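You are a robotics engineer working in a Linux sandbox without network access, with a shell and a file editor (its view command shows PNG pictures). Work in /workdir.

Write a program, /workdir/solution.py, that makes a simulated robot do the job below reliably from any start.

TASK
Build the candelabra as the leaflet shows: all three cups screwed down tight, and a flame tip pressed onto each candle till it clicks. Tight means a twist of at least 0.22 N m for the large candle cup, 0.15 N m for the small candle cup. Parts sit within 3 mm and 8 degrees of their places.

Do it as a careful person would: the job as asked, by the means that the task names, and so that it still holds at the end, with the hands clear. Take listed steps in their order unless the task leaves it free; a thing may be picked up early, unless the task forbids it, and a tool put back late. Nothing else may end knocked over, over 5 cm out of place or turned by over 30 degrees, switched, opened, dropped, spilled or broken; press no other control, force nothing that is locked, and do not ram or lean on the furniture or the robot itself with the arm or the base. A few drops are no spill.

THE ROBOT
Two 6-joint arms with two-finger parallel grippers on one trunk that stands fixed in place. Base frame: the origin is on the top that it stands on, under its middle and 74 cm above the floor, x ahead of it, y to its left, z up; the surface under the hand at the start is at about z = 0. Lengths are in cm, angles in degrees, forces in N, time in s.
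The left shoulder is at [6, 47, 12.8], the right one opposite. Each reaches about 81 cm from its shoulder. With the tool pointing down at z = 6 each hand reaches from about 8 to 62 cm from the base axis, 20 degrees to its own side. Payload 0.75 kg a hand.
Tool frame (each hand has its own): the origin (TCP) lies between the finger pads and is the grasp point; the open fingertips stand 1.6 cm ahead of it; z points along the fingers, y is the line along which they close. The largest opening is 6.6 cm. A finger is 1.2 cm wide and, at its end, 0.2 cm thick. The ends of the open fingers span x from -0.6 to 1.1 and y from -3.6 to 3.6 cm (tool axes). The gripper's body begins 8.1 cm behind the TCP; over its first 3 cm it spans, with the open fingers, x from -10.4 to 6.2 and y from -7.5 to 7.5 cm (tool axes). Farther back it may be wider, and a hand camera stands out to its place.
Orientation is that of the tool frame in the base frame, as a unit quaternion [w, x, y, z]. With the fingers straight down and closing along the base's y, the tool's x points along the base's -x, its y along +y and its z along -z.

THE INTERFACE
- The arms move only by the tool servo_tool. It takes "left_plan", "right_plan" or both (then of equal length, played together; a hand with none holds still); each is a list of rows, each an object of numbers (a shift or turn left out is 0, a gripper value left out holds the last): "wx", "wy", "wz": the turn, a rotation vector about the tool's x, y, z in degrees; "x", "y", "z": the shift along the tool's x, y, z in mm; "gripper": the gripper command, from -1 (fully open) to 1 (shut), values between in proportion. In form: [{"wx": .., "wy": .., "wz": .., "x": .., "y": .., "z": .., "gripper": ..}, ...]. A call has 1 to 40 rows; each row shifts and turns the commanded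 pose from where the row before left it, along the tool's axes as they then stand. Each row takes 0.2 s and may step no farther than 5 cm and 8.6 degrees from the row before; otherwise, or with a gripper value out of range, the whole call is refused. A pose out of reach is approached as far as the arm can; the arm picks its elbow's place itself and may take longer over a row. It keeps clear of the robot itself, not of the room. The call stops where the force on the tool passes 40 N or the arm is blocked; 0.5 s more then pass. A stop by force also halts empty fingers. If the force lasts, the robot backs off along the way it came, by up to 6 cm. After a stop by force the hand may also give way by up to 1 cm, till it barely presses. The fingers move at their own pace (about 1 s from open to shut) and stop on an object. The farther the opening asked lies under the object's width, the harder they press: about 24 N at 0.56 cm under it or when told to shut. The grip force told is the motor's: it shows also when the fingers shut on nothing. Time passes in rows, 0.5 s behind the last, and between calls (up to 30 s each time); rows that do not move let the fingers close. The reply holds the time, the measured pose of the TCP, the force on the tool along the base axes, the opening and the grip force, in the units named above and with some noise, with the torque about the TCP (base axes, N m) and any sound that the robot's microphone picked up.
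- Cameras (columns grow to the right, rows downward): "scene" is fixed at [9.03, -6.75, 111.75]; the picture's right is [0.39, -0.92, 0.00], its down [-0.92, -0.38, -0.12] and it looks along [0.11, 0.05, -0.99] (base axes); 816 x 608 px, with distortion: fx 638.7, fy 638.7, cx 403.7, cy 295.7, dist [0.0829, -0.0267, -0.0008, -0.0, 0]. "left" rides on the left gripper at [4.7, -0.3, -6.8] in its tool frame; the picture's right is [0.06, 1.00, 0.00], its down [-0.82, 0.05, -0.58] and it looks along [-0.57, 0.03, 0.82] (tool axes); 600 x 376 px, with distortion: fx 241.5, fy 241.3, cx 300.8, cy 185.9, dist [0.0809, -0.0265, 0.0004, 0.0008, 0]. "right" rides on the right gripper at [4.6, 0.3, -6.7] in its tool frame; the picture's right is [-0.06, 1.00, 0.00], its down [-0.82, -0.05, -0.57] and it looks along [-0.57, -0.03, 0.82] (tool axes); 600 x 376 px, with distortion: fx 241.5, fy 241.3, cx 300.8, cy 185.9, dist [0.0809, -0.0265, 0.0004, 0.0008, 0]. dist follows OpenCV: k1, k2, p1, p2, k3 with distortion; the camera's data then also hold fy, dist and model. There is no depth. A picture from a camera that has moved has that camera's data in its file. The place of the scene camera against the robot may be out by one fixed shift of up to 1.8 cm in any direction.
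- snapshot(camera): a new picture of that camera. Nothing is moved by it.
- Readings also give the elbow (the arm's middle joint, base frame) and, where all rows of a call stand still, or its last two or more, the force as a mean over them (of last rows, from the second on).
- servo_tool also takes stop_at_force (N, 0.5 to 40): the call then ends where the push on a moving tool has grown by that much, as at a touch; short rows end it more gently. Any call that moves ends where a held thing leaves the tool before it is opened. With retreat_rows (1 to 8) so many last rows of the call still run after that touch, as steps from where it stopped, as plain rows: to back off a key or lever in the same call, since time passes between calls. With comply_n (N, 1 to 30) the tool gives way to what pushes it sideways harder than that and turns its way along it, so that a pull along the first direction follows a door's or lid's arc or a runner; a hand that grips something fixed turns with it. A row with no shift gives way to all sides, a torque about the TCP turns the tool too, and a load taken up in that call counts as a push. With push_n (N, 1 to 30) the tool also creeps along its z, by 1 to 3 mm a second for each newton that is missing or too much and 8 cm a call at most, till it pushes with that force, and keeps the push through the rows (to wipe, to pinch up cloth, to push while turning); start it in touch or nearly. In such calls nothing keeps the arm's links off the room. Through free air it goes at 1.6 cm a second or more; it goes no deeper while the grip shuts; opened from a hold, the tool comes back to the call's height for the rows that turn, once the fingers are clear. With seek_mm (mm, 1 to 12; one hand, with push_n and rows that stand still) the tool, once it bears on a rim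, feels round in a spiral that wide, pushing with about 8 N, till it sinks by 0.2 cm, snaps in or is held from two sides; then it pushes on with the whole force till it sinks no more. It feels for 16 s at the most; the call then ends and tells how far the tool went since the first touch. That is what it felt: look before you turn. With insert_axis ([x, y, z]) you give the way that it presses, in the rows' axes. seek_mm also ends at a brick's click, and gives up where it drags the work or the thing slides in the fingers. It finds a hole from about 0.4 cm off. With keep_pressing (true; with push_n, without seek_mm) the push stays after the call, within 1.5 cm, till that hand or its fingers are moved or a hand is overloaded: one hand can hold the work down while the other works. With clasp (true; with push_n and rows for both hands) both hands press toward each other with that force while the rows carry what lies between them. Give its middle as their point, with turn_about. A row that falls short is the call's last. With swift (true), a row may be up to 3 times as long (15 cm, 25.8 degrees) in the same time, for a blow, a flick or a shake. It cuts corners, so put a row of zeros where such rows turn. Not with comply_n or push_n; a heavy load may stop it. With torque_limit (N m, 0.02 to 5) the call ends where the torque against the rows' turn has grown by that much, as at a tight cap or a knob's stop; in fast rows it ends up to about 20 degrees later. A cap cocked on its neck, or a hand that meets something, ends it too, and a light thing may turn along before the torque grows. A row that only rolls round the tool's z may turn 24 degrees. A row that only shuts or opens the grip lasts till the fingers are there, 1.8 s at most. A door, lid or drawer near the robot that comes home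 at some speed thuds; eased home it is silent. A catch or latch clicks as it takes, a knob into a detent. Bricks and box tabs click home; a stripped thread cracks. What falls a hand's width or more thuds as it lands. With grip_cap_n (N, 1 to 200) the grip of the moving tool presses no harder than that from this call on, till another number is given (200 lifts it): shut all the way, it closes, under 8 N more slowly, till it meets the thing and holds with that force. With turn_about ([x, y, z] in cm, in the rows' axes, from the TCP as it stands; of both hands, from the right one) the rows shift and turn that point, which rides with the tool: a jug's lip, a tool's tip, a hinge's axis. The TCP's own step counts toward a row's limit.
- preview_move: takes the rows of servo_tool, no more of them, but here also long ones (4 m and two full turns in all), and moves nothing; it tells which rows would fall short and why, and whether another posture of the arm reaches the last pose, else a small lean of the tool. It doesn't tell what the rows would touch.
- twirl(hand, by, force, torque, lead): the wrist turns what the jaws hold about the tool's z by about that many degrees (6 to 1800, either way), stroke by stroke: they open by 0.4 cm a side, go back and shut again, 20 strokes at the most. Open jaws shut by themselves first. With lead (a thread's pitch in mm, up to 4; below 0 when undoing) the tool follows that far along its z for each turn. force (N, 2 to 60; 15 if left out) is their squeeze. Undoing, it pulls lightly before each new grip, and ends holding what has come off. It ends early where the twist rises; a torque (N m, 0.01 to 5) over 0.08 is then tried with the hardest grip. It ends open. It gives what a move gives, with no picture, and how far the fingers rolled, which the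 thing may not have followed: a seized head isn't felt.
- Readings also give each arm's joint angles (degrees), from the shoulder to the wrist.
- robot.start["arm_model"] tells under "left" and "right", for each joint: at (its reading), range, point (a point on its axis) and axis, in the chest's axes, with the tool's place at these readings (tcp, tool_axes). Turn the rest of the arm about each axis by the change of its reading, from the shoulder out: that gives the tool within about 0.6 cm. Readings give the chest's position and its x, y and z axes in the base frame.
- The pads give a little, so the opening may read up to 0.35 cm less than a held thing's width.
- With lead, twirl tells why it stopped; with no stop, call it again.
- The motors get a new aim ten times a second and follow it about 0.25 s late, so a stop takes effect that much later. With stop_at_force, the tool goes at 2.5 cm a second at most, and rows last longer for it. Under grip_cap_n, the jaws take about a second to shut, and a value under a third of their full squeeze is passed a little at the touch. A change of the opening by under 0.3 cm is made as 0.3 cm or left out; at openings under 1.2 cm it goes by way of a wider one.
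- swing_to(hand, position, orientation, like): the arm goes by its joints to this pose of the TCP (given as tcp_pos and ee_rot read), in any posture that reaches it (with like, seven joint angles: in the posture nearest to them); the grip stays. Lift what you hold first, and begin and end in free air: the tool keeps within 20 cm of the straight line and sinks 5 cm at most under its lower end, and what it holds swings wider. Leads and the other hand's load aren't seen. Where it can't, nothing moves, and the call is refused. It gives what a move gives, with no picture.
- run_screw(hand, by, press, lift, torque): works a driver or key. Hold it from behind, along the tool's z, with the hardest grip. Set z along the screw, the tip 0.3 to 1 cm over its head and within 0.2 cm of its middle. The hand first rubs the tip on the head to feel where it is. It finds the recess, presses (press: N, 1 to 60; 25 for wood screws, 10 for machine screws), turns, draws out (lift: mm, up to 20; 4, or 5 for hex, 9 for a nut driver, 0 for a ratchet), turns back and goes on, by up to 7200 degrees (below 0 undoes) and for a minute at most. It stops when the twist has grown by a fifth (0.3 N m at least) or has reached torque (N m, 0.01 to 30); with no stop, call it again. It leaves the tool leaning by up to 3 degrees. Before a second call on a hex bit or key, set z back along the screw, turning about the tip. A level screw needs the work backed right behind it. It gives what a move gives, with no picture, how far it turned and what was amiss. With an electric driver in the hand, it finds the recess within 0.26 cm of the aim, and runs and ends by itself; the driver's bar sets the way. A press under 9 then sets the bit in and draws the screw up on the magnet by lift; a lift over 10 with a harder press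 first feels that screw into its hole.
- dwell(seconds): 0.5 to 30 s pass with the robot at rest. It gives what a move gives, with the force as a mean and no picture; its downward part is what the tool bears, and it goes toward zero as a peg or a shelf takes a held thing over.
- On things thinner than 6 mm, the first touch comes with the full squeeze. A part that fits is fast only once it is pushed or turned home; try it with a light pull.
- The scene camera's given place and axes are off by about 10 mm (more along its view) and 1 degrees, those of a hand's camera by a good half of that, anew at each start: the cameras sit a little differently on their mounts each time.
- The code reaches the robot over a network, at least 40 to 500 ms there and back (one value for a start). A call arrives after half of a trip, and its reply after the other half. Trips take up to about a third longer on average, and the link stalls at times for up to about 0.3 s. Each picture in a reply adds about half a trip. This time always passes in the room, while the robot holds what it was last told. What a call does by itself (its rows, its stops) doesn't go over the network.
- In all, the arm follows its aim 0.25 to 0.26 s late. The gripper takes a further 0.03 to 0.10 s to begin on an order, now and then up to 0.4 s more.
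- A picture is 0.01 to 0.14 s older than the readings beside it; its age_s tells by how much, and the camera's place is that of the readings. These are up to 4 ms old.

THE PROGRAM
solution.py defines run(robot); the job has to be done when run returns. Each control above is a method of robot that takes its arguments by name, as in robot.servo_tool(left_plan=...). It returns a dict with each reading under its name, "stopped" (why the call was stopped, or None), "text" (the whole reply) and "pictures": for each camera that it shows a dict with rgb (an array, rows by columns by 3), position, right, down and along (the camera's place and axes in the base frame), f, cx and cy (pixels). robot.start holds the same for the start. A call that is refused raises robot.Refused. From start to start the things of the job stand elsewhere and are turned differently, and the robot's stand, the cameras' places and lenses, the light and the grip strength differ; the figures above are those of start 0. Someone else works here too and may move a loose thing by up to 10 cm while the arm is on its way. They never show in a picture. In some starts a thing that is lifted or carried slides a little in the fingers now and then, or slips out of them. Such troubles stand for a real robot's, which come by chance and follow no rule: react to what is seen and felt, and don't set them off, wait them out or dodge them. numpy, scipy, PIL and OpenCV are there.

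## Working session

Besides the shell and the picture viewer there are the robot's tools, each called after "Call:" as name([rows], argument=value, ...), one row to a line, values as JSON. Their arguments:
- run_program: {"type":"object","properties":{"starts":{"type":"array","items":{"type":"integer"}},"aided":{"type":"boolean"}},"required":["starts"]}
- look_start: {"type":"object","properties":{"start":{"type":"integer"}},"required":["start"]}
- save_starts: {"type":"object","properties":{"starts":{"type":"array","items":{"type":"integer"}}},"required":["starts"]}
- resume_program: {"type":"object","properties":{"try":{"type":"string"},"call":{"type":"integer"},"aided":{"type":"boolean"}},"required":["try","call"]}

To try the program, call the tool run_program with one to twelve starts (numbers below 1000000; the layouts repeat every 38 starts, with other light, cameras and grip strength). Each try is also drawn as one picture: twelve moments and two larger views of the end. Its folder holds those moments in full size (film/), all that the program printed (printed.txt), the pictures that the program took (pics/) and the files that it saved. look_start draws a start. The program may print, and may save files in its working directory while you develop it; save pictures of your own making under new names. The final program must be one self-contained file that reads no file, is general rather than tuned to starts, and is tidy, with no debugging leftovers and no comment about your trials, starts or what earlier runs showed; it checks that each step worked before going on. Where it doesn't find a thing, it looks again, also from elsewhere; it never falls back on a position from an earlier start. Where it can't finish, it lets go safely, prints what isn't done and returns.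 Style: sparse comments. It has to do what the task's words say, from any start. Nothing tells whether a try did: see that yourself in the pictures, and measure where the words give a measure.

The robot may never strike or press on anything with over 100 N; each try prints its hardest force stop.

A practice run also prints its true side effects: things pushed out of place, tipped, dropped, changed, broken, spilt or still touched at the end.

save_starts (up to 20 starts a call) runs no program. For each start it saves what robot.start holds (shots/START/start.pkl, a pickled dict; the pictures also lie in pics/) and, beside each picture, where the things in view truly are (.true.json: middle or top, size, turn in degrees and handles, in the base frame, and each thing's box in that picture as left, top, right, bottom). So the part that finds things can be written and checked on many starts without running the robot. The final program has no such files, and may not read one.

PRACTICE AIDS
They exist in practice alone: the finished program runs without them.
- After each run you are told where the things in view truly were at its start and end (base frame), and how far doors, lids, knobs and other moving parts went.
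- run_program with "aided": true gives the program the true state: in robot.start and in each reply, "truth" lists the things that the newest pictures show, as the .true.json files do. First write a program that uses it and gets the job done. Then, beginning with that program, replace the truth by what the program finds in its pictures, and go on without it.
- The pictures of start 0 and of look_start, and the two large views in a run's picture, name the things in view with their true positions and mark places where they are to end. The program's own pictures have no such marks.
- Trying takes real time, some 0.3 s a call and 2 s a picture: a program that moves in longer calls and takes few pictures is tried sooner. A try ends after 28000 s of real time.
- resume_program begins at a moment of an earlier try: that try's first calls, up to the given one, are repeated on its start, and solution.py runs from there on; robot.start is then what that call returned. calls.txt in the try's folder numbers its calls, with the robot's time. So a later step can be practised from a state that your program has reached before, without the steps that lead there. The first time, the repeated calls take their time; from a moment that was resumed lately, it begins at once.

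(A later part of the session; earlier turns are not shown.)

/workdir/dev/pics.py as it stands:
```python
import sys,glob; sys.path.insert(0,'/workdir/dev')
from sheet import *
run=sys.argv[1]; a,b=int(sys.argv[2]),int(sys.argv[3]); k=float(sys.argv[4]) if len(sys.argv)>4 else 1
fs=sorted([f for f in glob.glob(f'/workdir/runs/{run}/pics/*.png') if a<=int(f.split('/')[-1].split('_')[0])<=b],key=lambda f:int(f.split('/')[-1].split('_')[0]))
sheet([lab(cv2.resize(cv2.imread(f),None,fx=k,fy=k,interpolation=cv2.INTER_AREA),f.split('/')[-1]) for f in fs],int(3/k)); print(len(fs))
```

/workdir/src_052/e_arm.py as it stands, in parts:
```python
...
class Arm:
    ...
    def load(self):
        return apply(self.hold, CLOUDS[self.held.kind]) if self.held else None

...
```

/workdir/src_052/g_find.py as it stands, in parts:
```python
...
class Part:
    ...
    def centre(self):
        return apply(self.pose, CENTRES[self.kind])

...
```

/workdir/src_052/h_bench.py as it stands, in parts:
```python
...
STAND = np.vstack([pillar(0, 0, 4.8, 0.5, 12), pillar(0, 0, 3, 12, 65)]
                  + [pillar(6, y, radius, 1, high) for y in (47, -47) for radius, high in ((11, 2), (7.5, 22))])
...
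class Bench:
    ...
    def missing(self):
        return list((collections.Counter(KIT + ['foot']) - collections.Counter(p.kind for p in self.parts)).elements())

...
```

View /workdir/v/a.png

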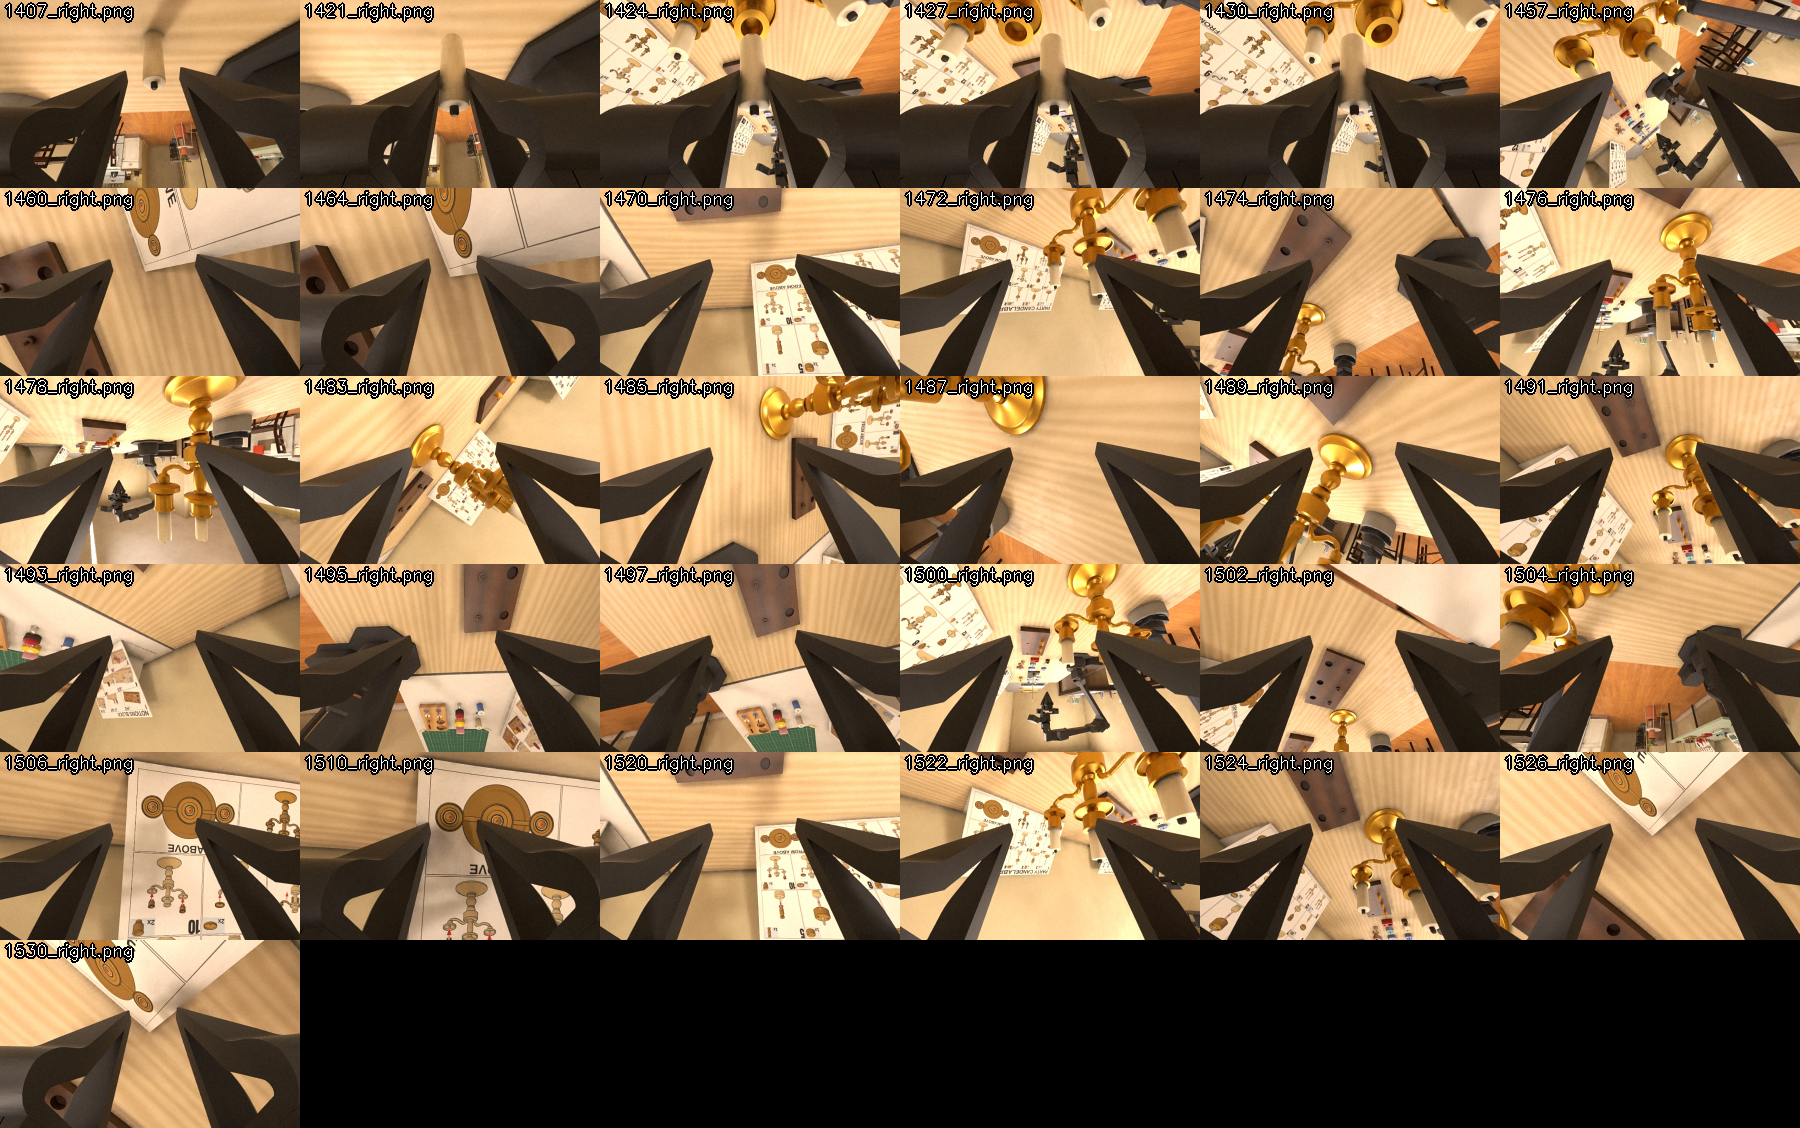

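```bash
cd /workdir && cat /tmp/p0.txt /tmp/p1.txt; cat runs/053_start147/printed.txt | cut -c1-400 | head -60; cat dev/flames.py
```

```text
0 [ 23. -11.] v3 b3 h22 h2 uc1 lp1 lc+1 a+3 a5F sp1 sp2 sc1 sc+1 c1 c1 c1 f3 f3 f3 30
1 [23. -8.] v3 b3 h9 h2 uc1 lp1 lc+2 a+3 a4 sp1 sp2 sc1 sc10 c1 c1 c1 f2 f3 f3 31
left_tcp_pos [21.85, 12.7, 33.57]
left_ee_rot [0.027, 0.936, -0.331, 0.114]
left_force [-2.3, 6.5, -6.0]
left_wrist_torque [-0.14, 0.06, 0.05]
left_gripper_width 2.52
left_grasp_force 0.0
left_joint angles [69.5, -0.5, 0.0, 70.7, -8.2, 98.8, -151.6]
left_elbow [7.99, 41.59, 42.92]
right_tcp_pos [24.03, 6.09, 6.18]
right_ee_rot [-0.042, -0.051, 0.914, 0.399]
right_force [1.1, 2.0, -4.2]
right_wrist_torque [-0.09, 0.13, 0.05]
right_gripper_width 0.0
right_grasp_force 19.6
right_joint angles [62.2, 27.1, 0.0, 97.6, 63.2, 29.8, 5.9]
right_elbow [14.9, -30.2, 36.8]
[('candle arm', [27.4, 10.7, 13.5]), ('candle arm', [17.2, 11.0, 13.5]), ('battery candle', [14.1, 11.0, 20.7]), ('battery candle', [35.2, -7.7, 1.0]), ('battery candle', [30.5, 10.6, 20.7]), ('large candle cup', [22.3, 10.9, 20.3]), ('small candle cup', [14.2, 11.1, 17.4]), ('small candle cup', [30.4, 10.6, 17.4])]
import sys,re,glob
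for run in sys.argv[1:]:
  for d in sorted(glob.glob(f'/workdir/runs/{run}*')):
    L=open(d+'/debug.txt').read().replace('array','').replace('np.float64','').split('\n')
    on=False; out=[]
    for i,l in enumerate(L):
        l=re.sub(r'\s+',' ',l).replace('(','').replace(')','')
        if 'CHECKPOINT 15' in l: on=True
        if not on: continue
        if ' PLAN ' in l: m=re.search(r'(left|right).*tilt ([\d.]+)',l); out.append(f'\n  {l.split()[0]} {m[1]} tilt {m[2]}')
        elif 'gauge' in l and 'held' in l: out.append('doubt'+l.split('doubt')[1])
        elif ' entered ' in l: m=re.search(r'entered (\S+) (\[\]|\[\[.*?\])',l); out.append(f'E{m[1]}{m[2][1:].split(",")[-1] if len(m[2])>2 else ""}')
        elif 'SOUND' in l: out.append(l.split('heard')[1].strip().upper())
        elif 'first touch' in l: out.append('seek'+l.split('touch')[1][2:-1])
        elif 'CONFIRM' in l: out.append('CONF '+l.split('flame')[1][:150].split('[[')[0]+l.split('[[')[1][:20] if '[[' in l else l)
        elif 'TROUBLE' in l and 'missed' not in l: out.append(l.split('|')[0])
    print(d.split('/')[-1],' '.join(out))
```

```bash
cd /workdir && cat runs/052_start147/printed.txt; ls runs/052_start147/pics/*.png | sed 's/.*\///; s/_/ /; s/.png//' | sort -n | tail -14 | awk '{printf "%s%s ", $1, substr($2,1,1)}'; tail -62 runs/052_start147/calls.txt | awk '{printf "%s:%s%s ", $1,$2,substr($4,1,2)}'; python3 dev/flames.py 049 046 | head -70
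```

```text
The candelabra is built.
1461l 1475l 1485l 1488l 1491l 1519l 1523l 1537l 1548l 1551l 1554l 1577l 1581l 1584l 1474:2303.0se 1475:2304.2se 1476:2305.3se 1477:2306.2se 1478:2307.1se 1479:2310.8se 1480:2311.2sn 1481:2312.7se 1482:2313.6se 1483:2313.8sn 1484:2315.4se 1485:2316.3se 1486:2316.5sn 1487:2318.8se 1488:2319.7se 1489:2320.6se 1490:2321.5se 1491:2322.4se 1492:2323.4se 1493:2324.3se 1494:2325.2se 1495:2326.1se 1496:2327.0se 1497:2328.0se 1498:2328.9se 1499:2329.8se 1500:2336.7se 1501:2338.6se 1502:2340.6se 1503:2342.5se 1504:2344.4se 1505:2346.1se 1506:2347.8se 1507:2348.9se 1508:2349.8se 1509:2350.1sn 1510:2351.6se 1511:2352.5se 1512:2352.7sn 1513:2354.2se 1514:2355.1se 1515:2355.3sn 1516:2357.8se 1517:2358.7se 1518:2359.8se 1519:2360.8se 1520:2361.7se 1521:2362.6se 1522:2363.5se 1523:2364.4se 1524:2365.5se 1525:2366.8se 1526:2367.9se 1527:2369.0se 1528:2370.5se 1529:2372.2se 1530:2373.6se 1531:2375.1se 1532:2376.6se 1533:2377.5se 1534:2381.9se 1535:2388.4se 049_start107 
  #1436 left tilt 35.0 doubt [0.42 1.39 0.51] E-0.11 SNAP seek [0.03, -0.05, -0.55], 'heard': 'snap', 'stopped in row 2 left hand': 'it sank and bears again, or is held from two sides; the commanded pose is now the measured one' E0.6 
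  #1501 left tilt 45.0 doubt [0.56 1.92 0.53] E-0.06 SNAP seek [0.31, -0.52, -0.63], 'heard': 'snap', 'stopped in row 2 left hand': 'it sank and bears again, or is held from two sides; the commanded pose is now the measured one' E0.66 
  #1565 left tilt 45.0 doubt [0.67 0.96 0.42] E-0.17 SNAP seek [0.09, -0.17, -0.55], 'heard': 'snap', 'stopped in row 2 left hand': 'it sank and bears again, or is held from two sides; the commanded pose is now the measured one' E0.52
049_start109 
049_start111 
049_start113 
  #1353 left tilt 55.0 doubt [1.06 2.13 0.65] E-0.16 SNAP seek [-0.35, 0.37, -0.47], 'heard': 'snap', 'stopped in row 2 left hand': 'it sank and bears again, or is held from two sides; the commanded pose is now the measured one' E0.5 
  #1419 left tilt 45.0 doubt [0.52 1.58 0.54] E-0.03 SNAP seek [0.05, 0.22, -0.55], 'heard': 'snap', 'stopped in row 2 left hand': 'it sank and bears again, or is held from two sides; the commanded pose is now the measured one' E0.63 
  #1484 left tilt 55.0 doubt [1.17 1.39 0.44] E-0.22 SNAP seek [-0.14, 0.34, -0.51], 'heard': 'snap', 'stopped in row 2 left hand': 'it sank and bears again, or is held from two sides; the commanded pose is now the measured one' E0.38
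049_start114 
049_start117 
  #1348 left tilt 45.0 doubt [1.01 2.07 0.64] E-0.11 3.7] SNAP seek [-0.21, -0.1, -0.53], 'heard': 'snap', 'stopped in row 2 left hand': 'it sank and bears again, or is held from two sides; the commanded pose is now the measured one' E0.54 3.7] 
  #1413 left tilt 35.0 doubt [0.46 1.37 0.5 ] E0.0 3.7] SNAP seek [-0.17, -0.13, -0.57], 'heard': 'snap', 'stopped in row 2 left hand': 'it sank and bears again, or is held from two sides; the commanded pose is now the measured one' E0.65 3.7] 
  #1474 left tilt 45.0 doubt [0.93 1.16 0.42] E-0.18 28.5] SNAP seek [0.09, -0.37, -0.54], 'heard': 'snap', 'stopped in row 2 left hand': 'it sank and bears again, or is held from two sides; the commanded pose is now the measured one' E0.5 27.9]
049_start120 
  #1279 left tilt 45.0 doubt [1.02 2.11 0.64] E-0.1 SNAP seek [0.01, 0.15, -0.57], 'heard': 'snap', 'stopped in row 2 left hand': 'it sank and bears again, or is held from two sides; the commanded pose is now the measured one' E0.63 
  #1342 left tilt 35.0 doubt [0.64 1.28 0.7 ] E0.06 SNAP seek [-0.16, -0.23, -0.62], 'heard': 'snap', 'stopped in row 2 left hand': 'it sank and bears again, or is held from two sides; the commanded pose is now the measured one' E0.77 
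  #1402 left tilt 45.0 doubt [0.61 0.93 0.38] E-0.13 SNAP seek [-0.12, 0.03, -0.57], 'heard': 'snap', 'stopped in row 2 left hand': 'it sank and bears again, or is held from two sides; the commanded pose is now the measured one' E0.53
049_start121 
049_start122 
  #1418 left tilt 15.0 doubt [0.52 1.1 0.59] E0.23 25.4] SNAP seek [0.19, -0.19, -0.47], 'heard': 'snap', 'stopped in row 2 left hand': 'it sank and bears again, or is held from two sides; the commanded pose is now the measured one' E0.72 25.0] 
  #1482 left tilt 15.0 doubt [0.46 0.99 0.51] E0.07 25.0] SNAP seek [0.26, -0.34, -0.6], 'heard': 'snap', 'stopped in row 2 left hand': 'it sank and bears again, or is held from two sides; the commanded pose is now the measured one' E0.68 25.0] 
  #1544 left tilt 25.0 doubt [0.63 0.66 0.64] E0.04 25.0] SNAP seek [-0.03, -0.44, -0.58], 'heard': 'snap', 'stopped in row 2 left hand': 'it sank and bears again, or is held from two sides; the commanded pose is now the measured one' E0.63 25.0]
049_start123 
  #1773 right tilt 55.0 doubt [1.22 1.04 0.49] E-0.01 SNAP seek [-0.12, 0.46, -0.51], 'heard': 'snap', 'stops so far': '9, the hardest at 40 N', 'stopped in row 2 right hand': 'it sank and bears again, or is held from two sides; the commanded pose is now the measured one' E0.52 
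  #1837 left tilt 35.0 doubt [0.99 0.78 0.43] E-0.11 SNAP seek [0.25, -0.31, -0.51], 'heard': 'snap', 'stops so far': '9, the hardest at 40 N', 'stopped in row 2 left hand': 'it sank and bears again, or is held from two sides; the commanded pose is now the measured one' E0.53 
  #1904 left tilt 45.0 doubt [1.19 0.93 0.47] E-0.28 SNAP seek [0.23, -0.44, -0.54], 'heard': 'snap', 'stops so far': '9, the hardest at 40 N', 'stopped in row 2 left hand': 'it sank and bears again, or is held from two sides; the commanded pose is now the measured one' E0.31
049_start153 
046_start100 
046_start101 
  #1346 left tilt 15.0 doubt [0.38 1.22 0.47] E0.05 SNAP seek [0.19, -0.31, -0.61], 'heard': 'snap', 'stopped in row 2 left hand': 'it sank and bears again, or is held from two sides; the commanded pose is now the measured one' E0.65 CONF  0.82 [ 0.01 0. 0.08 -0.02 -1.35 -0. ] [29.47 9.9 25.14] [] 20.6, 9.1, 9.9], 173 
  #1413 left tilt 15.0 doubt [0.4 0.98 0.54] E0.1 SNAP seek [-0.1, -0.07, -0.57], 'heard': 'snap', 'stopped in row 2 left hand': 'it sank and bears again, or is held from two sides; the commanded pose is now the measured one' E0.69 CONF  0.76 [ 0.01 -0.01 0. -0.39 0.14 -0. ] [12.96 8.72 25.04] [] 20.6, 9.2, 9.9], 173 
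  #1476 left tilt 15.0 doubt [0.7 0.46 0.44] E-0.12 SNAP seek [0.22, -0.1, -0.54], 'heard': 'snap', 'stopped in row 2 left hand': 'it sank and bears again, or is held from two sides; the commanded pose is now the measured one' E0.5 CONF  0.85 [ 0.01 -0. 0.09 0.03 -0.24 0. ] [21.23 9.37 28.02] [] 20.7, 9.2, 9.9], 173
046_start102 
  #1387 left tilt 45.0 doubt [0.8 1.9 0.67] E-0.11 SNAP seek [0.25, -0.4, -0.62], 'heard': 'snap', 'stops so far': '1, the hardest at 40 N', 'stopped in row 2 left hand': 'it sank and bears again, or is held from two sides; the commanded pose is now the measured one' E0.61 CONF  0.58 [ 0.01 -0. -0.13 -0.23 -0.11 -0. ] [ 32.45 -11.68 25.09] [] 23.8, -12.8, 9.9], - 
  #1454 left tilt 45.0 doubt [0.51 1.67 0.51] E-0.13 SNAP seek [-0.14, -0.3, -0.56], 'heard': 'snap', 'stops so far': '1, the hardest at 40 N', 'stopped in row 2 left hand': 'it sank and bears again, or is held from two sides; the commanded pose is now the measured one' E0.62 CONF  0.63 [ 0.01 -0.01 0.06 0.28 0.01 0. ] [ 15.98 -13.33 25.18] [] 23.8, -12.7, 9.9], - 
  #1515 left tilt 45.0 doubt [0.74 0.93 0.4 ] E-0.18 SNAP seek [0.13, -0.29, -0.53], 'heard': 'snap', 'stops so far': '1, the hardest at 40 N', 'stopped in row 2 left hand': 'it sank and bears again, or is held from two sides; the commanded pose is now the measured one' E0.44 CONF  0.59 [ 0. 0.01 -0.06 0.01 -0.33 0. ] [ 24.35 -12.4 28. ] [] 23.8, -12.6, 9.9], -
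046_start104 
  #1367 left tilt 35.0 doubt [0.44 1.41 0.56] E-0.01 SNAP seek [-0.08, 0.23, -0.57], 'heard': 'snap', 'stopped in row 2 left hand': 'it sank and bears again, or is held from two sides; the commanded pose is now the measured one' E0.7 CONF  0.72 [-0. 0. 0.12 -0.07 -0.14 -0. ] [14.77 -9.87 25.19] [] 22.9, -10.4, 9.9], - 
  #1434 right tilt 45.0 doubt [0.82 1.6 0.67] E0.58 E8 E14 SNAP E20 CONF  0.85 [-0. 0. 0.08 -0.17 -0.14 -0. ] [ 31.29 -11.21 25.08] [] 22.9, -10.5, 9.9], - 
  #1504 left tilt 45.0 doubt [1.14 1.37 0.44] E-0.04 SNAP seek [0.33, -0.34, -0.56], 'heard': 'snap', 'stopped in row 2 left hand': 'it sank and bears again, or is held from two sides; the commanded pose is now the measured one' E0.49 CONF  0.79 [ 0. 0.01 -0.04 -0.22 -0.32 0. ] [ 23.07 -10.46 27.94] [] 22.9, -10.4, 9.9], -
046_start105 
  #1918 left tilt 35.0 doubt [0.59 1.22 0.61] E0.02 SNAP seek [-0.11, -0.17, -0.6], 'heard': 'snap', 'stopped in row 2 left hand': 'it sank and bears again, or is held from two sides; the commanded pose is now the measured one' E0.69 CONF  0.88 [ 0.01 -0.01 -0.06 -0.02 0.86 0. ] [15.98 -9.4 24.91] [] 24.0, -10.6, 9.9], - 
  #1985 left tilt 45.0 doubt [1.12 2.07 0.66] E-0.11 SNAP seek [0.11, -0.22, -0.56], 'heard': 'snap', 'stopped in row 2 left hand': 'it sank and bears again, or is held from two sides; the commanded pose is now the measured one' E0.57 CONF  0.68 [ 0.01 0.01 -0.09 -0.05 -0.31 -0. ] [ 32.29 -12.27 24.92] [] 24.0, -10.5, 9.9], - 
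  #2050 left tilt 45.0 doubt [0.85 1.13 0.45] E-0.16 SNAP seek [0.25, -0.53, -0.53], 'heard': 'snap', 'stopped in row 2 left hand': 'it sank and bears again, or is held from two sides; the commanded pose is now the measured one' E0.48 CONF  0.84 [ 0.01 0. -0.01 0.34 0.45 -0. ] [ 24.07 -10.53 27.97] [] 24.1, -10.4, 9.9], -
046_start106 
  #1418 left tilt 45.0 doubt [0.57 2. 0.55] E-0.11 SNAP seek [0.21, -0.32, -0.56], 'heard': 'snap', 'stopped in row 2 left hand': 'it sank and bears again, or is held from two sides; the commanded pose is now the measured one' E0.59 CONF  0.81 [ 0. 0.01 -0.08 0.06 -0.02 0. ] [ 31.58 -10.92 25. ] [] 22.9, -11.4, 9.9], - 
  #1485 left tilt 35.0 doubt [0.48 1.36 0.5 ] E-0.02 SNAP seek [0.1, -0.39, -0.49], 'heard': 'snap', 'stopped in row 2 left hand': 'it sank and bears again, or is held from two sides; the commanded pose is now the measured one' E0.63 CONF  0.77 [ 0.01 -0. -0.06 -0.33 -0.4 0. ] [ 15.15 -11.64 25. ] [] 22.9, -11.3, 9.9], - 
  #1552 left tilt 45.0 doubt [0.68 0.97 0.4 ] E-0.16 SNAP seek [0.2, -0.4, -0.55], 'heard': 'snap', 'stopped in row 2 left hand': 'it sank and bears again, or is held from two sides; the commanded pose is now the measured one' E0.5 CONF  0.75 [ 0.01 0. 0.04 -0.14 -0.44 0. ] [ 23.29 -10.95 28.05] [] 23.0, -11.2, 9.9], -
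046_start92 
  #1250 left tilt 45.0 doubt [1.06 1.98 0.66] E-0.05 SNAP seek [0.19, -0.52, -0.59], 'heard': 'snap', 'stopped in row 2 left hand': 'it sank and bears again, or is held from two sides; the commanded pose is now the measured one' E0.6 CONF  0.78 [ 0. 0.01 -0.06 -0.01 -0.2 -0. ] [ 30.56 -10.69 24.98] [] 22.7, -8.8, 9.9], -9 
  #1320 left tilt 35.0 doubt [0.62 1.36 0.95] E0.04 SNAP seek [0.02, -0.01, -0.56], 'heard': 'snap', 'stopped in row 2 left hand': 'it sank and bears again, or is held from two sides; the commanded pose is now the measured one' E0.75 CONF  0.85 [-0. 0. -0.21 0.36 0.29 -0. ] [14.3 -7.51 24.91] [] 22.8, -8.8, 9.9], -9 
  #1381 left tilt 45.0 doubt [0.65 1. 0.45] E-0.14 SNAP seek [0.03, 0.17, -0.56], 'heard': 'snap', 'stopped in row 2 left hand': 'it sank and bears again, or is held from two sides; the commanded pose is now the measured one' E0.52 CONF  0.8 [ 0.01 0. 0.05 -0.21 -0.64 -0. ] [22.5 -8.76 28.03] [] 22.8, -8.7, 9.9], -9
046_start93 
  #1391 left tilt 35.0 doubt [0.47 1.38 0.45] E0.04 seek [0.25, -0.33, -0.1] E0.14 doubt [0.47 1.4 0.44] E0.11 seek [0.26, -0.49, -0.09] E0.2 doubt [0.55 1.45 0.51] E0.08 seek [0.29, -0.33, -0.36] E0.47 E8 E14 E20 E26 #1505 TROUBLE the flame does not click  THUD
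046_start95 
  #1404 left tilt 15.0 doubt [0.41 1.18 0.52] E0.1 SNAP seek [0.22, -0.29, -0.57], 'heard': 'snap', 'stopped in row 2 left hand': 'it sank and bears again, or is held from two sides; the commanded pose is now the measured one' E0.66 CONF  0.63 [ 0. -0.01 0.01 0.26 -1.05 0. ] [29.73 10.07 24.98] [] 21.4, 9.6, 9.9], 45. 
  #1472 left tilt 15.0 doubt [0.43 0.97 0.53] E0.1 SNAP seek [0.02, -0.41, -0.54], 'heard': 'snap', 'stopped in row 2 left hand': 'it sank and bears again, or is held from two sides; the commanded pose is now the measured one' E0.71 CONF  0.84 [ 0. -0. -0.14 0.09 0.12 0. ] [13.4 9.1 24.97] [] 21.4, 9.6, 9.9], 46. 
  #1536 left tilt 15.0 doubt [0.44 0.78 0.67] E0.04 SNAP seek [0.11, -0.02, -0.52], 'heard': 'snap', 'stopped in row 2 left hand': 'it sank and bears again, or is held from two sides; the commanded pose is now the measured one' E0.56 CONF  0.74 [ 0. -0.01 0.05 -0.5 0.05 0. ] [21.64 9.82 28.03] [] 21.4, 9.7, 9.9], 46.
046_start97 
  #1582 left tilt 15.0 doubt [0.51 1.45 0.68] E0.15 25.5] SNAP seek [0.11, -0.15, -0.56], 'heard': 'snap', 'stops so far': '1, the hardest at 40 N', 'stopped in row 2 left hand': 'it sank and bears again, or is held from two sides; the commanded pose is now the measured one' E0.8 24.9] CONF  0.67 [ 0. 0. 0.13 -0.03 0.09 -0. ] [13.71 9.97 25.09] 13.8, 9.7, 25.0], 4. 
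  #1646 left tilt 15.0 doubt [1.34 1.88 1.08] E0.33 25.0] E8 25.0] E14 25.0] E20 25.0] E26 25.0] #1704 TROUBLE the flame does not click  THUD, THUD, THUD
046_start98 
  #1638 left tilt 45.0 doubt [1.02 2.12 0.65] E-0.16 SNAP seek [0.17, -0.01, -0.56], 'heard': 'snap', 'stopped in row 2 left hand': 'it sank and bears again, or is held from two sides; the commanded pose is now the measured one' E0.61 CONF  0.68 [-0.01 0.01 -0.08 0.08 0.27 -0. ] [31.47 -9.31 25.11] [] 23.0, -9.1, 9.9], -5 
  #1703 left tilt 35.0 doubt [0.4 1.39 0.45] E-0.03 SNAP seek [-0.17, 0.17, -0.61], 'heard': 'snap', 'stopped in row 2 left hand': 'it sank and bears again, or is held from two sides; the commanded pose is now the measured one' E0.65 CONF  0.79 [-0.01 0. -0.1 -0.09 0.1 0. ] [15.06 -8.94 24.96] [] 23.1, -9.1, 9.9], -5 
  #1768 left tilt 45.0 doubt [0.68 0.98 0.43] E-0.18 SNAP seek [0.27, -0.32, -0.57], 'heard': 'snap', 'stopped in row 2 left hand': 'it sank and bears again, or is held from two sides; the commanded pose is now the measured one' E0.55 CONF  0.67 [ 0.01 0.01 0.08 0.06 -0.02 0. ] [23.35 -9.03 28.04] [] 23.1, -9.0, 9.9], -5
```

```bash
cd /workdir && python3 dev/pics.py 052_start147 1530 1590 1; cat src/c_parts.py | sed -n 1,66p
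```

```text
7
# ---------------------------------------------------------------- the parts
# Each stands upright on its origin. A candle arm's origin is the end of its peg, and it reaches along x.

BORE, SOCKET, STUD = 0.43, 1.76, 6.36


def bored(*profile):
    return [(BORE, 0), *profile, (BORE, profile[-1][1])]


def turned(*lathes):
    return [(lathe, np.eye(4)) for lathe in lathes]


def pan(radius, bore):
    return turned(Lathe([(bore, 0), (1.05, 0), (radius, 0.43), (radius, 1.05), (radius - 0.16, 1.04),
                         (radius - 0.26, 0.56), (1.05, 0.34), (bore, 0.34)]))


def cup(radius, bore):
    return turned(Lathe([(bore, 0), (0.79, 0), (0.79, 0.68), (radius, 1.2), (radius, 3.05), (radius + 0.15, 3.32),
                         (radius + 0.15, 3.4), (1.13, 3.4), (1.13, 1.62), (0, 1.62), (0, 1), (bore, 1)]))


SHAPES = {
    'foot': turned(Lathe([(0, 0), (6, 0), (6, 0.6), (5.5, 0.92), (4.75, 1.2), (4.75, 1.42), (1.7, 2.5), (1.7, 3), (0, 3)]),
                   Lathe([(0, 3), (0.39, 3), (0.39, 19.6), (0.3, 19.7), (0, 19.7)], STEEL)),
    'vase': turned(Lathe(bored((1.6, 0), (1.6, 0.4), (0.95, 0.8), (1.72, 1.8), (1.88, 2.5), (1.73, 3.1), (0.92, 4.25),
                               (1.3, 4.5), (1.3, 4.8)))),
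    'bead': turned(Lathe(bored((0.9, 0), (1.45, 0.42), (1.6, 1), (1.45, 1.58), (0.9, 2)))),
    'hub': turned(Lathe(bored((2.5, 0), (2.7, 0.2), (2.7, 2.55), (2.5, 2.75))))
    + [(Hull(corners((-0.41, 0.41), (-0.41, 0.41), (2.74, 2.755)), DARK), shift(X * x)) for x in (SOCKET, -SOCKET)],
    'upper column': turned(Lathe(bored((1.1, 0), (1.1, 0.4), (0.75, 0.8), (1.04, 2), (1.05, 3.6), (0.76, 5),
                                       (1.1, 5.3), (1.1, 5.6)))),
    'large pan': pan(2.9, 0.44),
    'arm': turned(Hull(corners((-0.4, 0.4), (-0.4, 0.4), (0, 2.95))),
                  Tube([(0, 0, 2.95), (0.17, 0, 3.5), (0.53, 0, 3.8), (1.32, 0, 4.05), (3.42, 0, 2.99), (4.69, 0, 2.91),
                        (5.89, 0, 3.27), (STUD, 0, 3.9)], 0.38))
    + [(Lathe([(0, 3.79), (0.46, 3.79), (0.9, 4.2), (0.9, 5.18), (0, 5.18)]), shift(X * STUD)),
       (Lathe([(0, 5.18), (0.29, 5.18), (0.29, 6.63), (0, 6.63)], STEEL), shift(X * STUD))],
    'small pan': pan(2.3, 0.35),
    'large cup': cup(1.65, 0.4),
    'small cup': cup(1.35, 0.3),
    'candle': turned(Lathe([(0, 0), (1, 0), (1, 6.15), (0, 6.15)], IVORY),
                     Lathe([(0, 6.15), (0.29, 6.15), (0.29, 6.72), (0, 6.72)], DARK)),
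    'flame': turned(Lathe([(0, 0), (0.7, 0), (0.7, 1), (0.76, 1.42), (0.47, 2.25), (0.12, 3), (0, 3)])),
}


CLOUDS = {kind: np.vstack([apply(T, shape.cloud) for shape, T in shapes]) for kind, shapes in SHAPES.items()}

# The gripper in tool axes. A finger's y counts from the side of the opening.
FINGER_END = [(0.85, 0, 1.6), (-0.2, 0, 1.6)] + [(x, y, -2.5) for x in (1.68, -1.63) for y in (0.39, 1.75)]
FINGER_ROOT = FINGER_END[2:] + [(x, y, z) for x, z in ((2.9, -4), (2.9, -6.5), (-2.6, -5), (-2.4, -7))
                                for y in (0.45, 2.6)]
FINGERS = [[(Hull(np.array(points) * [1, side, 1], DARK), side) for side in (1, -1)]
           for points in (FINGER_END, FINGER_ROOT)]
BOXES = np.array([[(-2.4, 2.4), (-7.5, 7.5), (-9.4, -6.9)], [(-10.4, -2), (-2.4, 2.4), (-13.6, -8.3)],
                  [(2, 6.3), (-1.2, 1.2), (-9.5, -6)], [(-3.2, 3.2), (-3.5, 3.5), (-23, -9)]])
HOUSING = turned(*(Hull(corners(*box), DARK) for box in BOXES))
FOREARM = np.array([[(-3.5, 3.5), (-4, 4), (-4, 32)]])
WIDEST = 6.6


def fingers(opening, pieces=FINGERS):
    return [(hull, shift(Y * side * opening / 2)) for piece in pieces for hull, side in piece]
```

View /workdir/v/a.png

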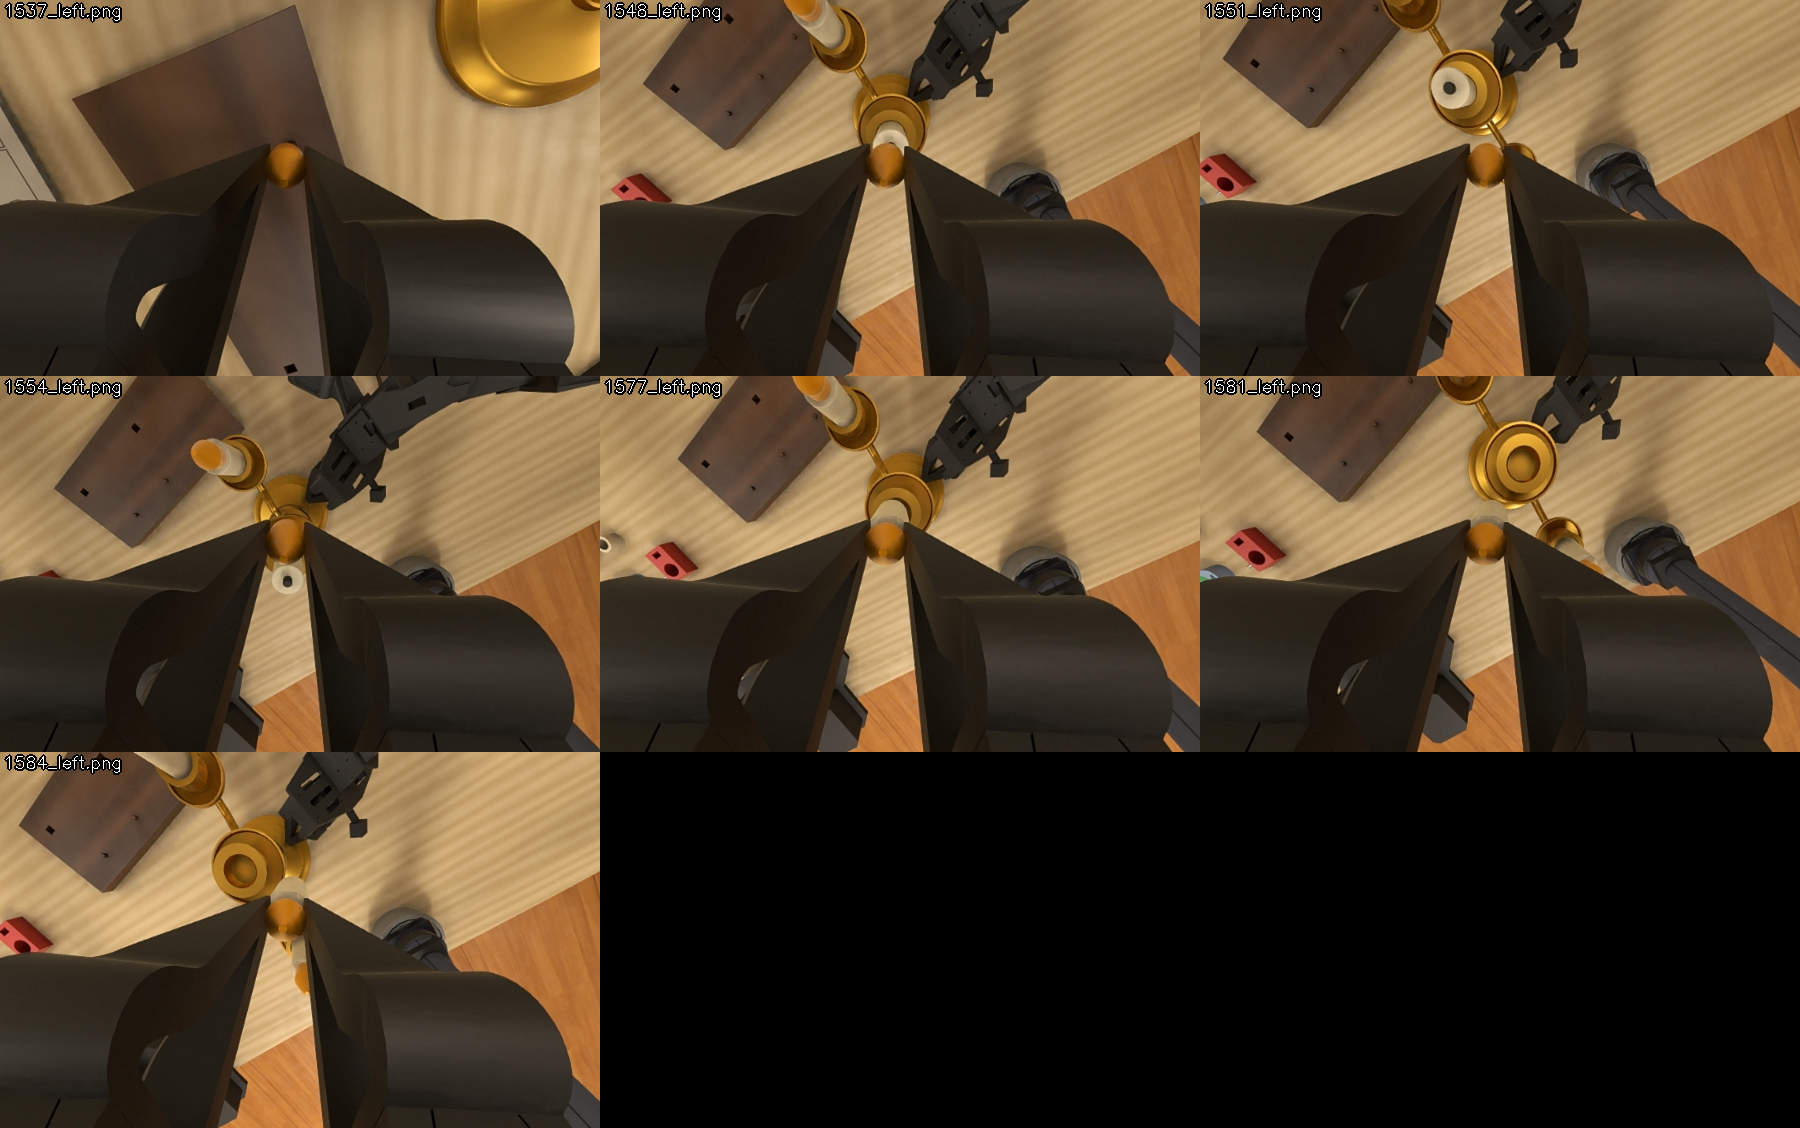

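```bash
cd /workdir && cat /tmp/p0.txt /tmp/p1.txt | sort -n; cat > dev/t8.py <<'EOF'
import sys,glob; sys.path.insert(0,'/workdir/dev')
from plansim import *
seen={}
for f in sorted(glob.glob('/workdir/runs/0[3-5]*/ck_survey.pkl')): seen[int(f.split('start')[1].split('/')[0])%38]=f.split('runs/')[1]
for k,f in sorted(seen.items()):
    b=load(f); F=b.fixed[len(STAND):]; hi=F[(F[:,2]>4)&(abs(F[:,1])<30)&(F[:,0]>40)]
    tree=cKDTree(F[:,:2]); C=np.array([p.centre for p in b.parts])
    top=[max([F[i,2] for i in tree.query_ball_point(p.centre[:2],2.5)],default=0) for p in b.parts]
    print(k,'leaflet x',hi[:,0].min(),'parts x',C[:,0].max().round(),'y',C[:,1].min().round(),C[:,1].max().round(),'top',round(max(top),1),b.missing(),end=' | ' if k%2==0 else '\n')
EOF
python3 dev/t8.py
```

```text
0 [ 23. -11.] v3 b3 h22 h2 uc1 lp1 lc+1 a+3 a5F sp1 sp2 sc1 sc+1 c1 c1 c1 f3 f3 f3 30
1 [23. -8.] v3 b3 h9 h2 uc1 lp1 lc+2 a+3 a4 sp1 sp2 sc1 sc10 c1 c1 c1 f2 f3 f3 31
2 [ 23. -10.] v3 b3 h16 h+4 uc1 lp1 lc+1 a+3 a3 sp1 sp2 sc1 sc1 c1 c1 c1 f3 f3 f3 32
3 [ 23. -10.] v3 b3 h16 h2 uc1 lp1 lc5 a4 a4 sp1 sp2 sc1 sc1 c1 c1 c1 f3 f3 f3 27
4 [22. -7.] v3 b3 h19 h2 uc1 lp1 lc+2 a2 a3 sp1 sp2 sc1 sc+2 c1 c1 c1 f2 f2 f2 28
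5 [20.  8.] v3 b3 h22 h2 uc1 lp2 lc1 a+4 a3 sp2 sp3 sc+1 sc+1 c1 c2 c1 f2 f2 f2 37
6 [23. -9.] v3 b3 h15 h2 uc1 lp1 lc+1 a+3 a2 sp1 sp2 sc1 sc2 c1 c1 c1 f3 f3 f3 38
7 [23. -8.] v3 b3 h22 h2 uc1 lp1 lc+1 a+3 a5F sp1 sp2 sc1 sc++2 c1 c1 c1 f2 f2 f3 34
8 [23.  7.] v3 b3 h22 h2 uc1 lp2 lc1 a+3 a2 sp1 sp4 sc+2 sc+2 c1 c1 c1 f2 f1 f2 27
9 [23. -8.] v3 b3 h15 h2 uc1 lp1 lc+2 a+3 a4 sp1 sp2 sc1 sc2 c1 c1 c1 f2 f2 f3 28
10 [23. -7.] v3 b3 h22 h2 uc1 lp1 lc+1 a+3 a+6 sp1 sp2 sc1 sc2 c1 c1 c1 f2 f2 f2 46
11 [23. -9.] v3 b3 h6 h2 uc1 lp1 lc+1 a+3 a3 sp1 sp2 sc1 sc3 c1 c1 c4 f2 f3 f3 27
0 leaflet x 56.0 parts x 57.0 y -51.0 39.0 top 2.1 [] | 1 leaflet x 55.0 parts x 48.0 y -49.0 39.0 top 2.1 []
2 leaflet x 53.0 parts x 54.0 y -51.0 27.0 top 2.1 [] | 3 leaflet x 56.0 parts x 47.0 y -56.0 27.0 top 2.1 []
4 leaflet x 55.0 parts x 64.0 y -40.0 31.0 top 2.1 [] | 5 leaflet x 55.0 parts x 46.0 y -49.0 33.0 top 2.1 []
6 leaflet x 55.0 parts x 53.0 y -41.0 32.0 top 2.1 [] | 7 leaflet x 55.0 parts x 48.0 y -49.0 35.0 top 2.1 []
8 leaflet x 55.0 parts x 49.0 y -46.0 46.0 top 2.1 [] | 9 leaflet x 48.0 parts x 51.0 y -40.0 34.0 top 2.1 []
10 leaflet x 50.0 parts x 46.0 y -35.0 39.0 top 2.1 [] | 11 leaflet x 49.0 parts x 45.0 y -48.0 42.0 top 2.1 []
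12 leaflet x 55.0 parts x 51.0 y -36.0 38.0 top 2.1 ['vase', 'hub', 'arm', 'small cup', 'candle'] | 13 leaflet x 56.0 parts x 56.0 y -54.0 29.0 top 2.1 []
14 leaflet x 50.0 parts x 45.0 y -48.0 35.0 top 2.1 [] | 15 leaflet x 55.0 parts x 56.0 y -40.0 31.0 top 2.1 []
16 leaflet x 55.0 parts x 47.0 y -45.0 27.0 top 2.1 [] | 17 leaflet x 55.0 parts x 47.0 y -48.0 43.0 top 2.1 []
18 leaflet x 55.0 parts x 52.0 y -45.0 34.0 top 2.1 [] | 19 leaflet x 55.0 parts x 52.0 y -37.0 41.0 top 2.1 []
20 leaflet x 56.0 parts x 49.0 y -53.0 30.0 top 2.1 [] | 21 leaflet x 52.0 parts x 55.0 y -50.0 35.0 top 2.1 []
22 leaflet x 55.0 parts x 45.0 y -41.0 33.0 top 2.1 [] | 23 leaflet x 53.0 parts x 57.0 y -44.0 25.0 top 2.1 []
24 leaflet x 55.0 parts x 49.0 y -50.0 37.0 top 2.1 [] | 25 leaflet x 56.0 parts x 50.0 y -45.0 38.0 top 2.1 []
26 leaflet x 56.0 parts x 53.0 y -56.0 25.0 top 2.1 [] | 27 leaflet x 55.0 parts x 49.0 y -45.0 33.0 top 2.1 []
28 leaflet x 54.0 parts x 46.0 y -58.0 23.0 top 2.1 [] | 29 leaflet x 54.0 parts x 46.0 y -39.0 36.0 top 2.1 []
30 leaflet x 55.0 parts x 49.0 y -59.0 28.0 top 2.1 [] | 31 leaflet x 54.0 parts x 49.0 y -44.0 31.0 top 2.1 []
32 leaflet x 50.0 parts x 48.0 y -51.0 31.0 top 2.1 [] | 33 leaflet x 55.0 parts x 50.0 y -47.0 39.0 top 2.1 []
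34 leaflet x 55.0 parts x 48.0 y -54.0 32.0 top 2.1 [] | 35 leaflet x 47.0 parts x 55.0 y -41.0 27.0 top 2.1 []
36 leaflet x 55.0 parts x 51.0 y -57.0 32.0 top 2.1 [] | 37 leaflet x 55.0 parts x 54.0 y -61.0 27.0 top 2.1 []
```

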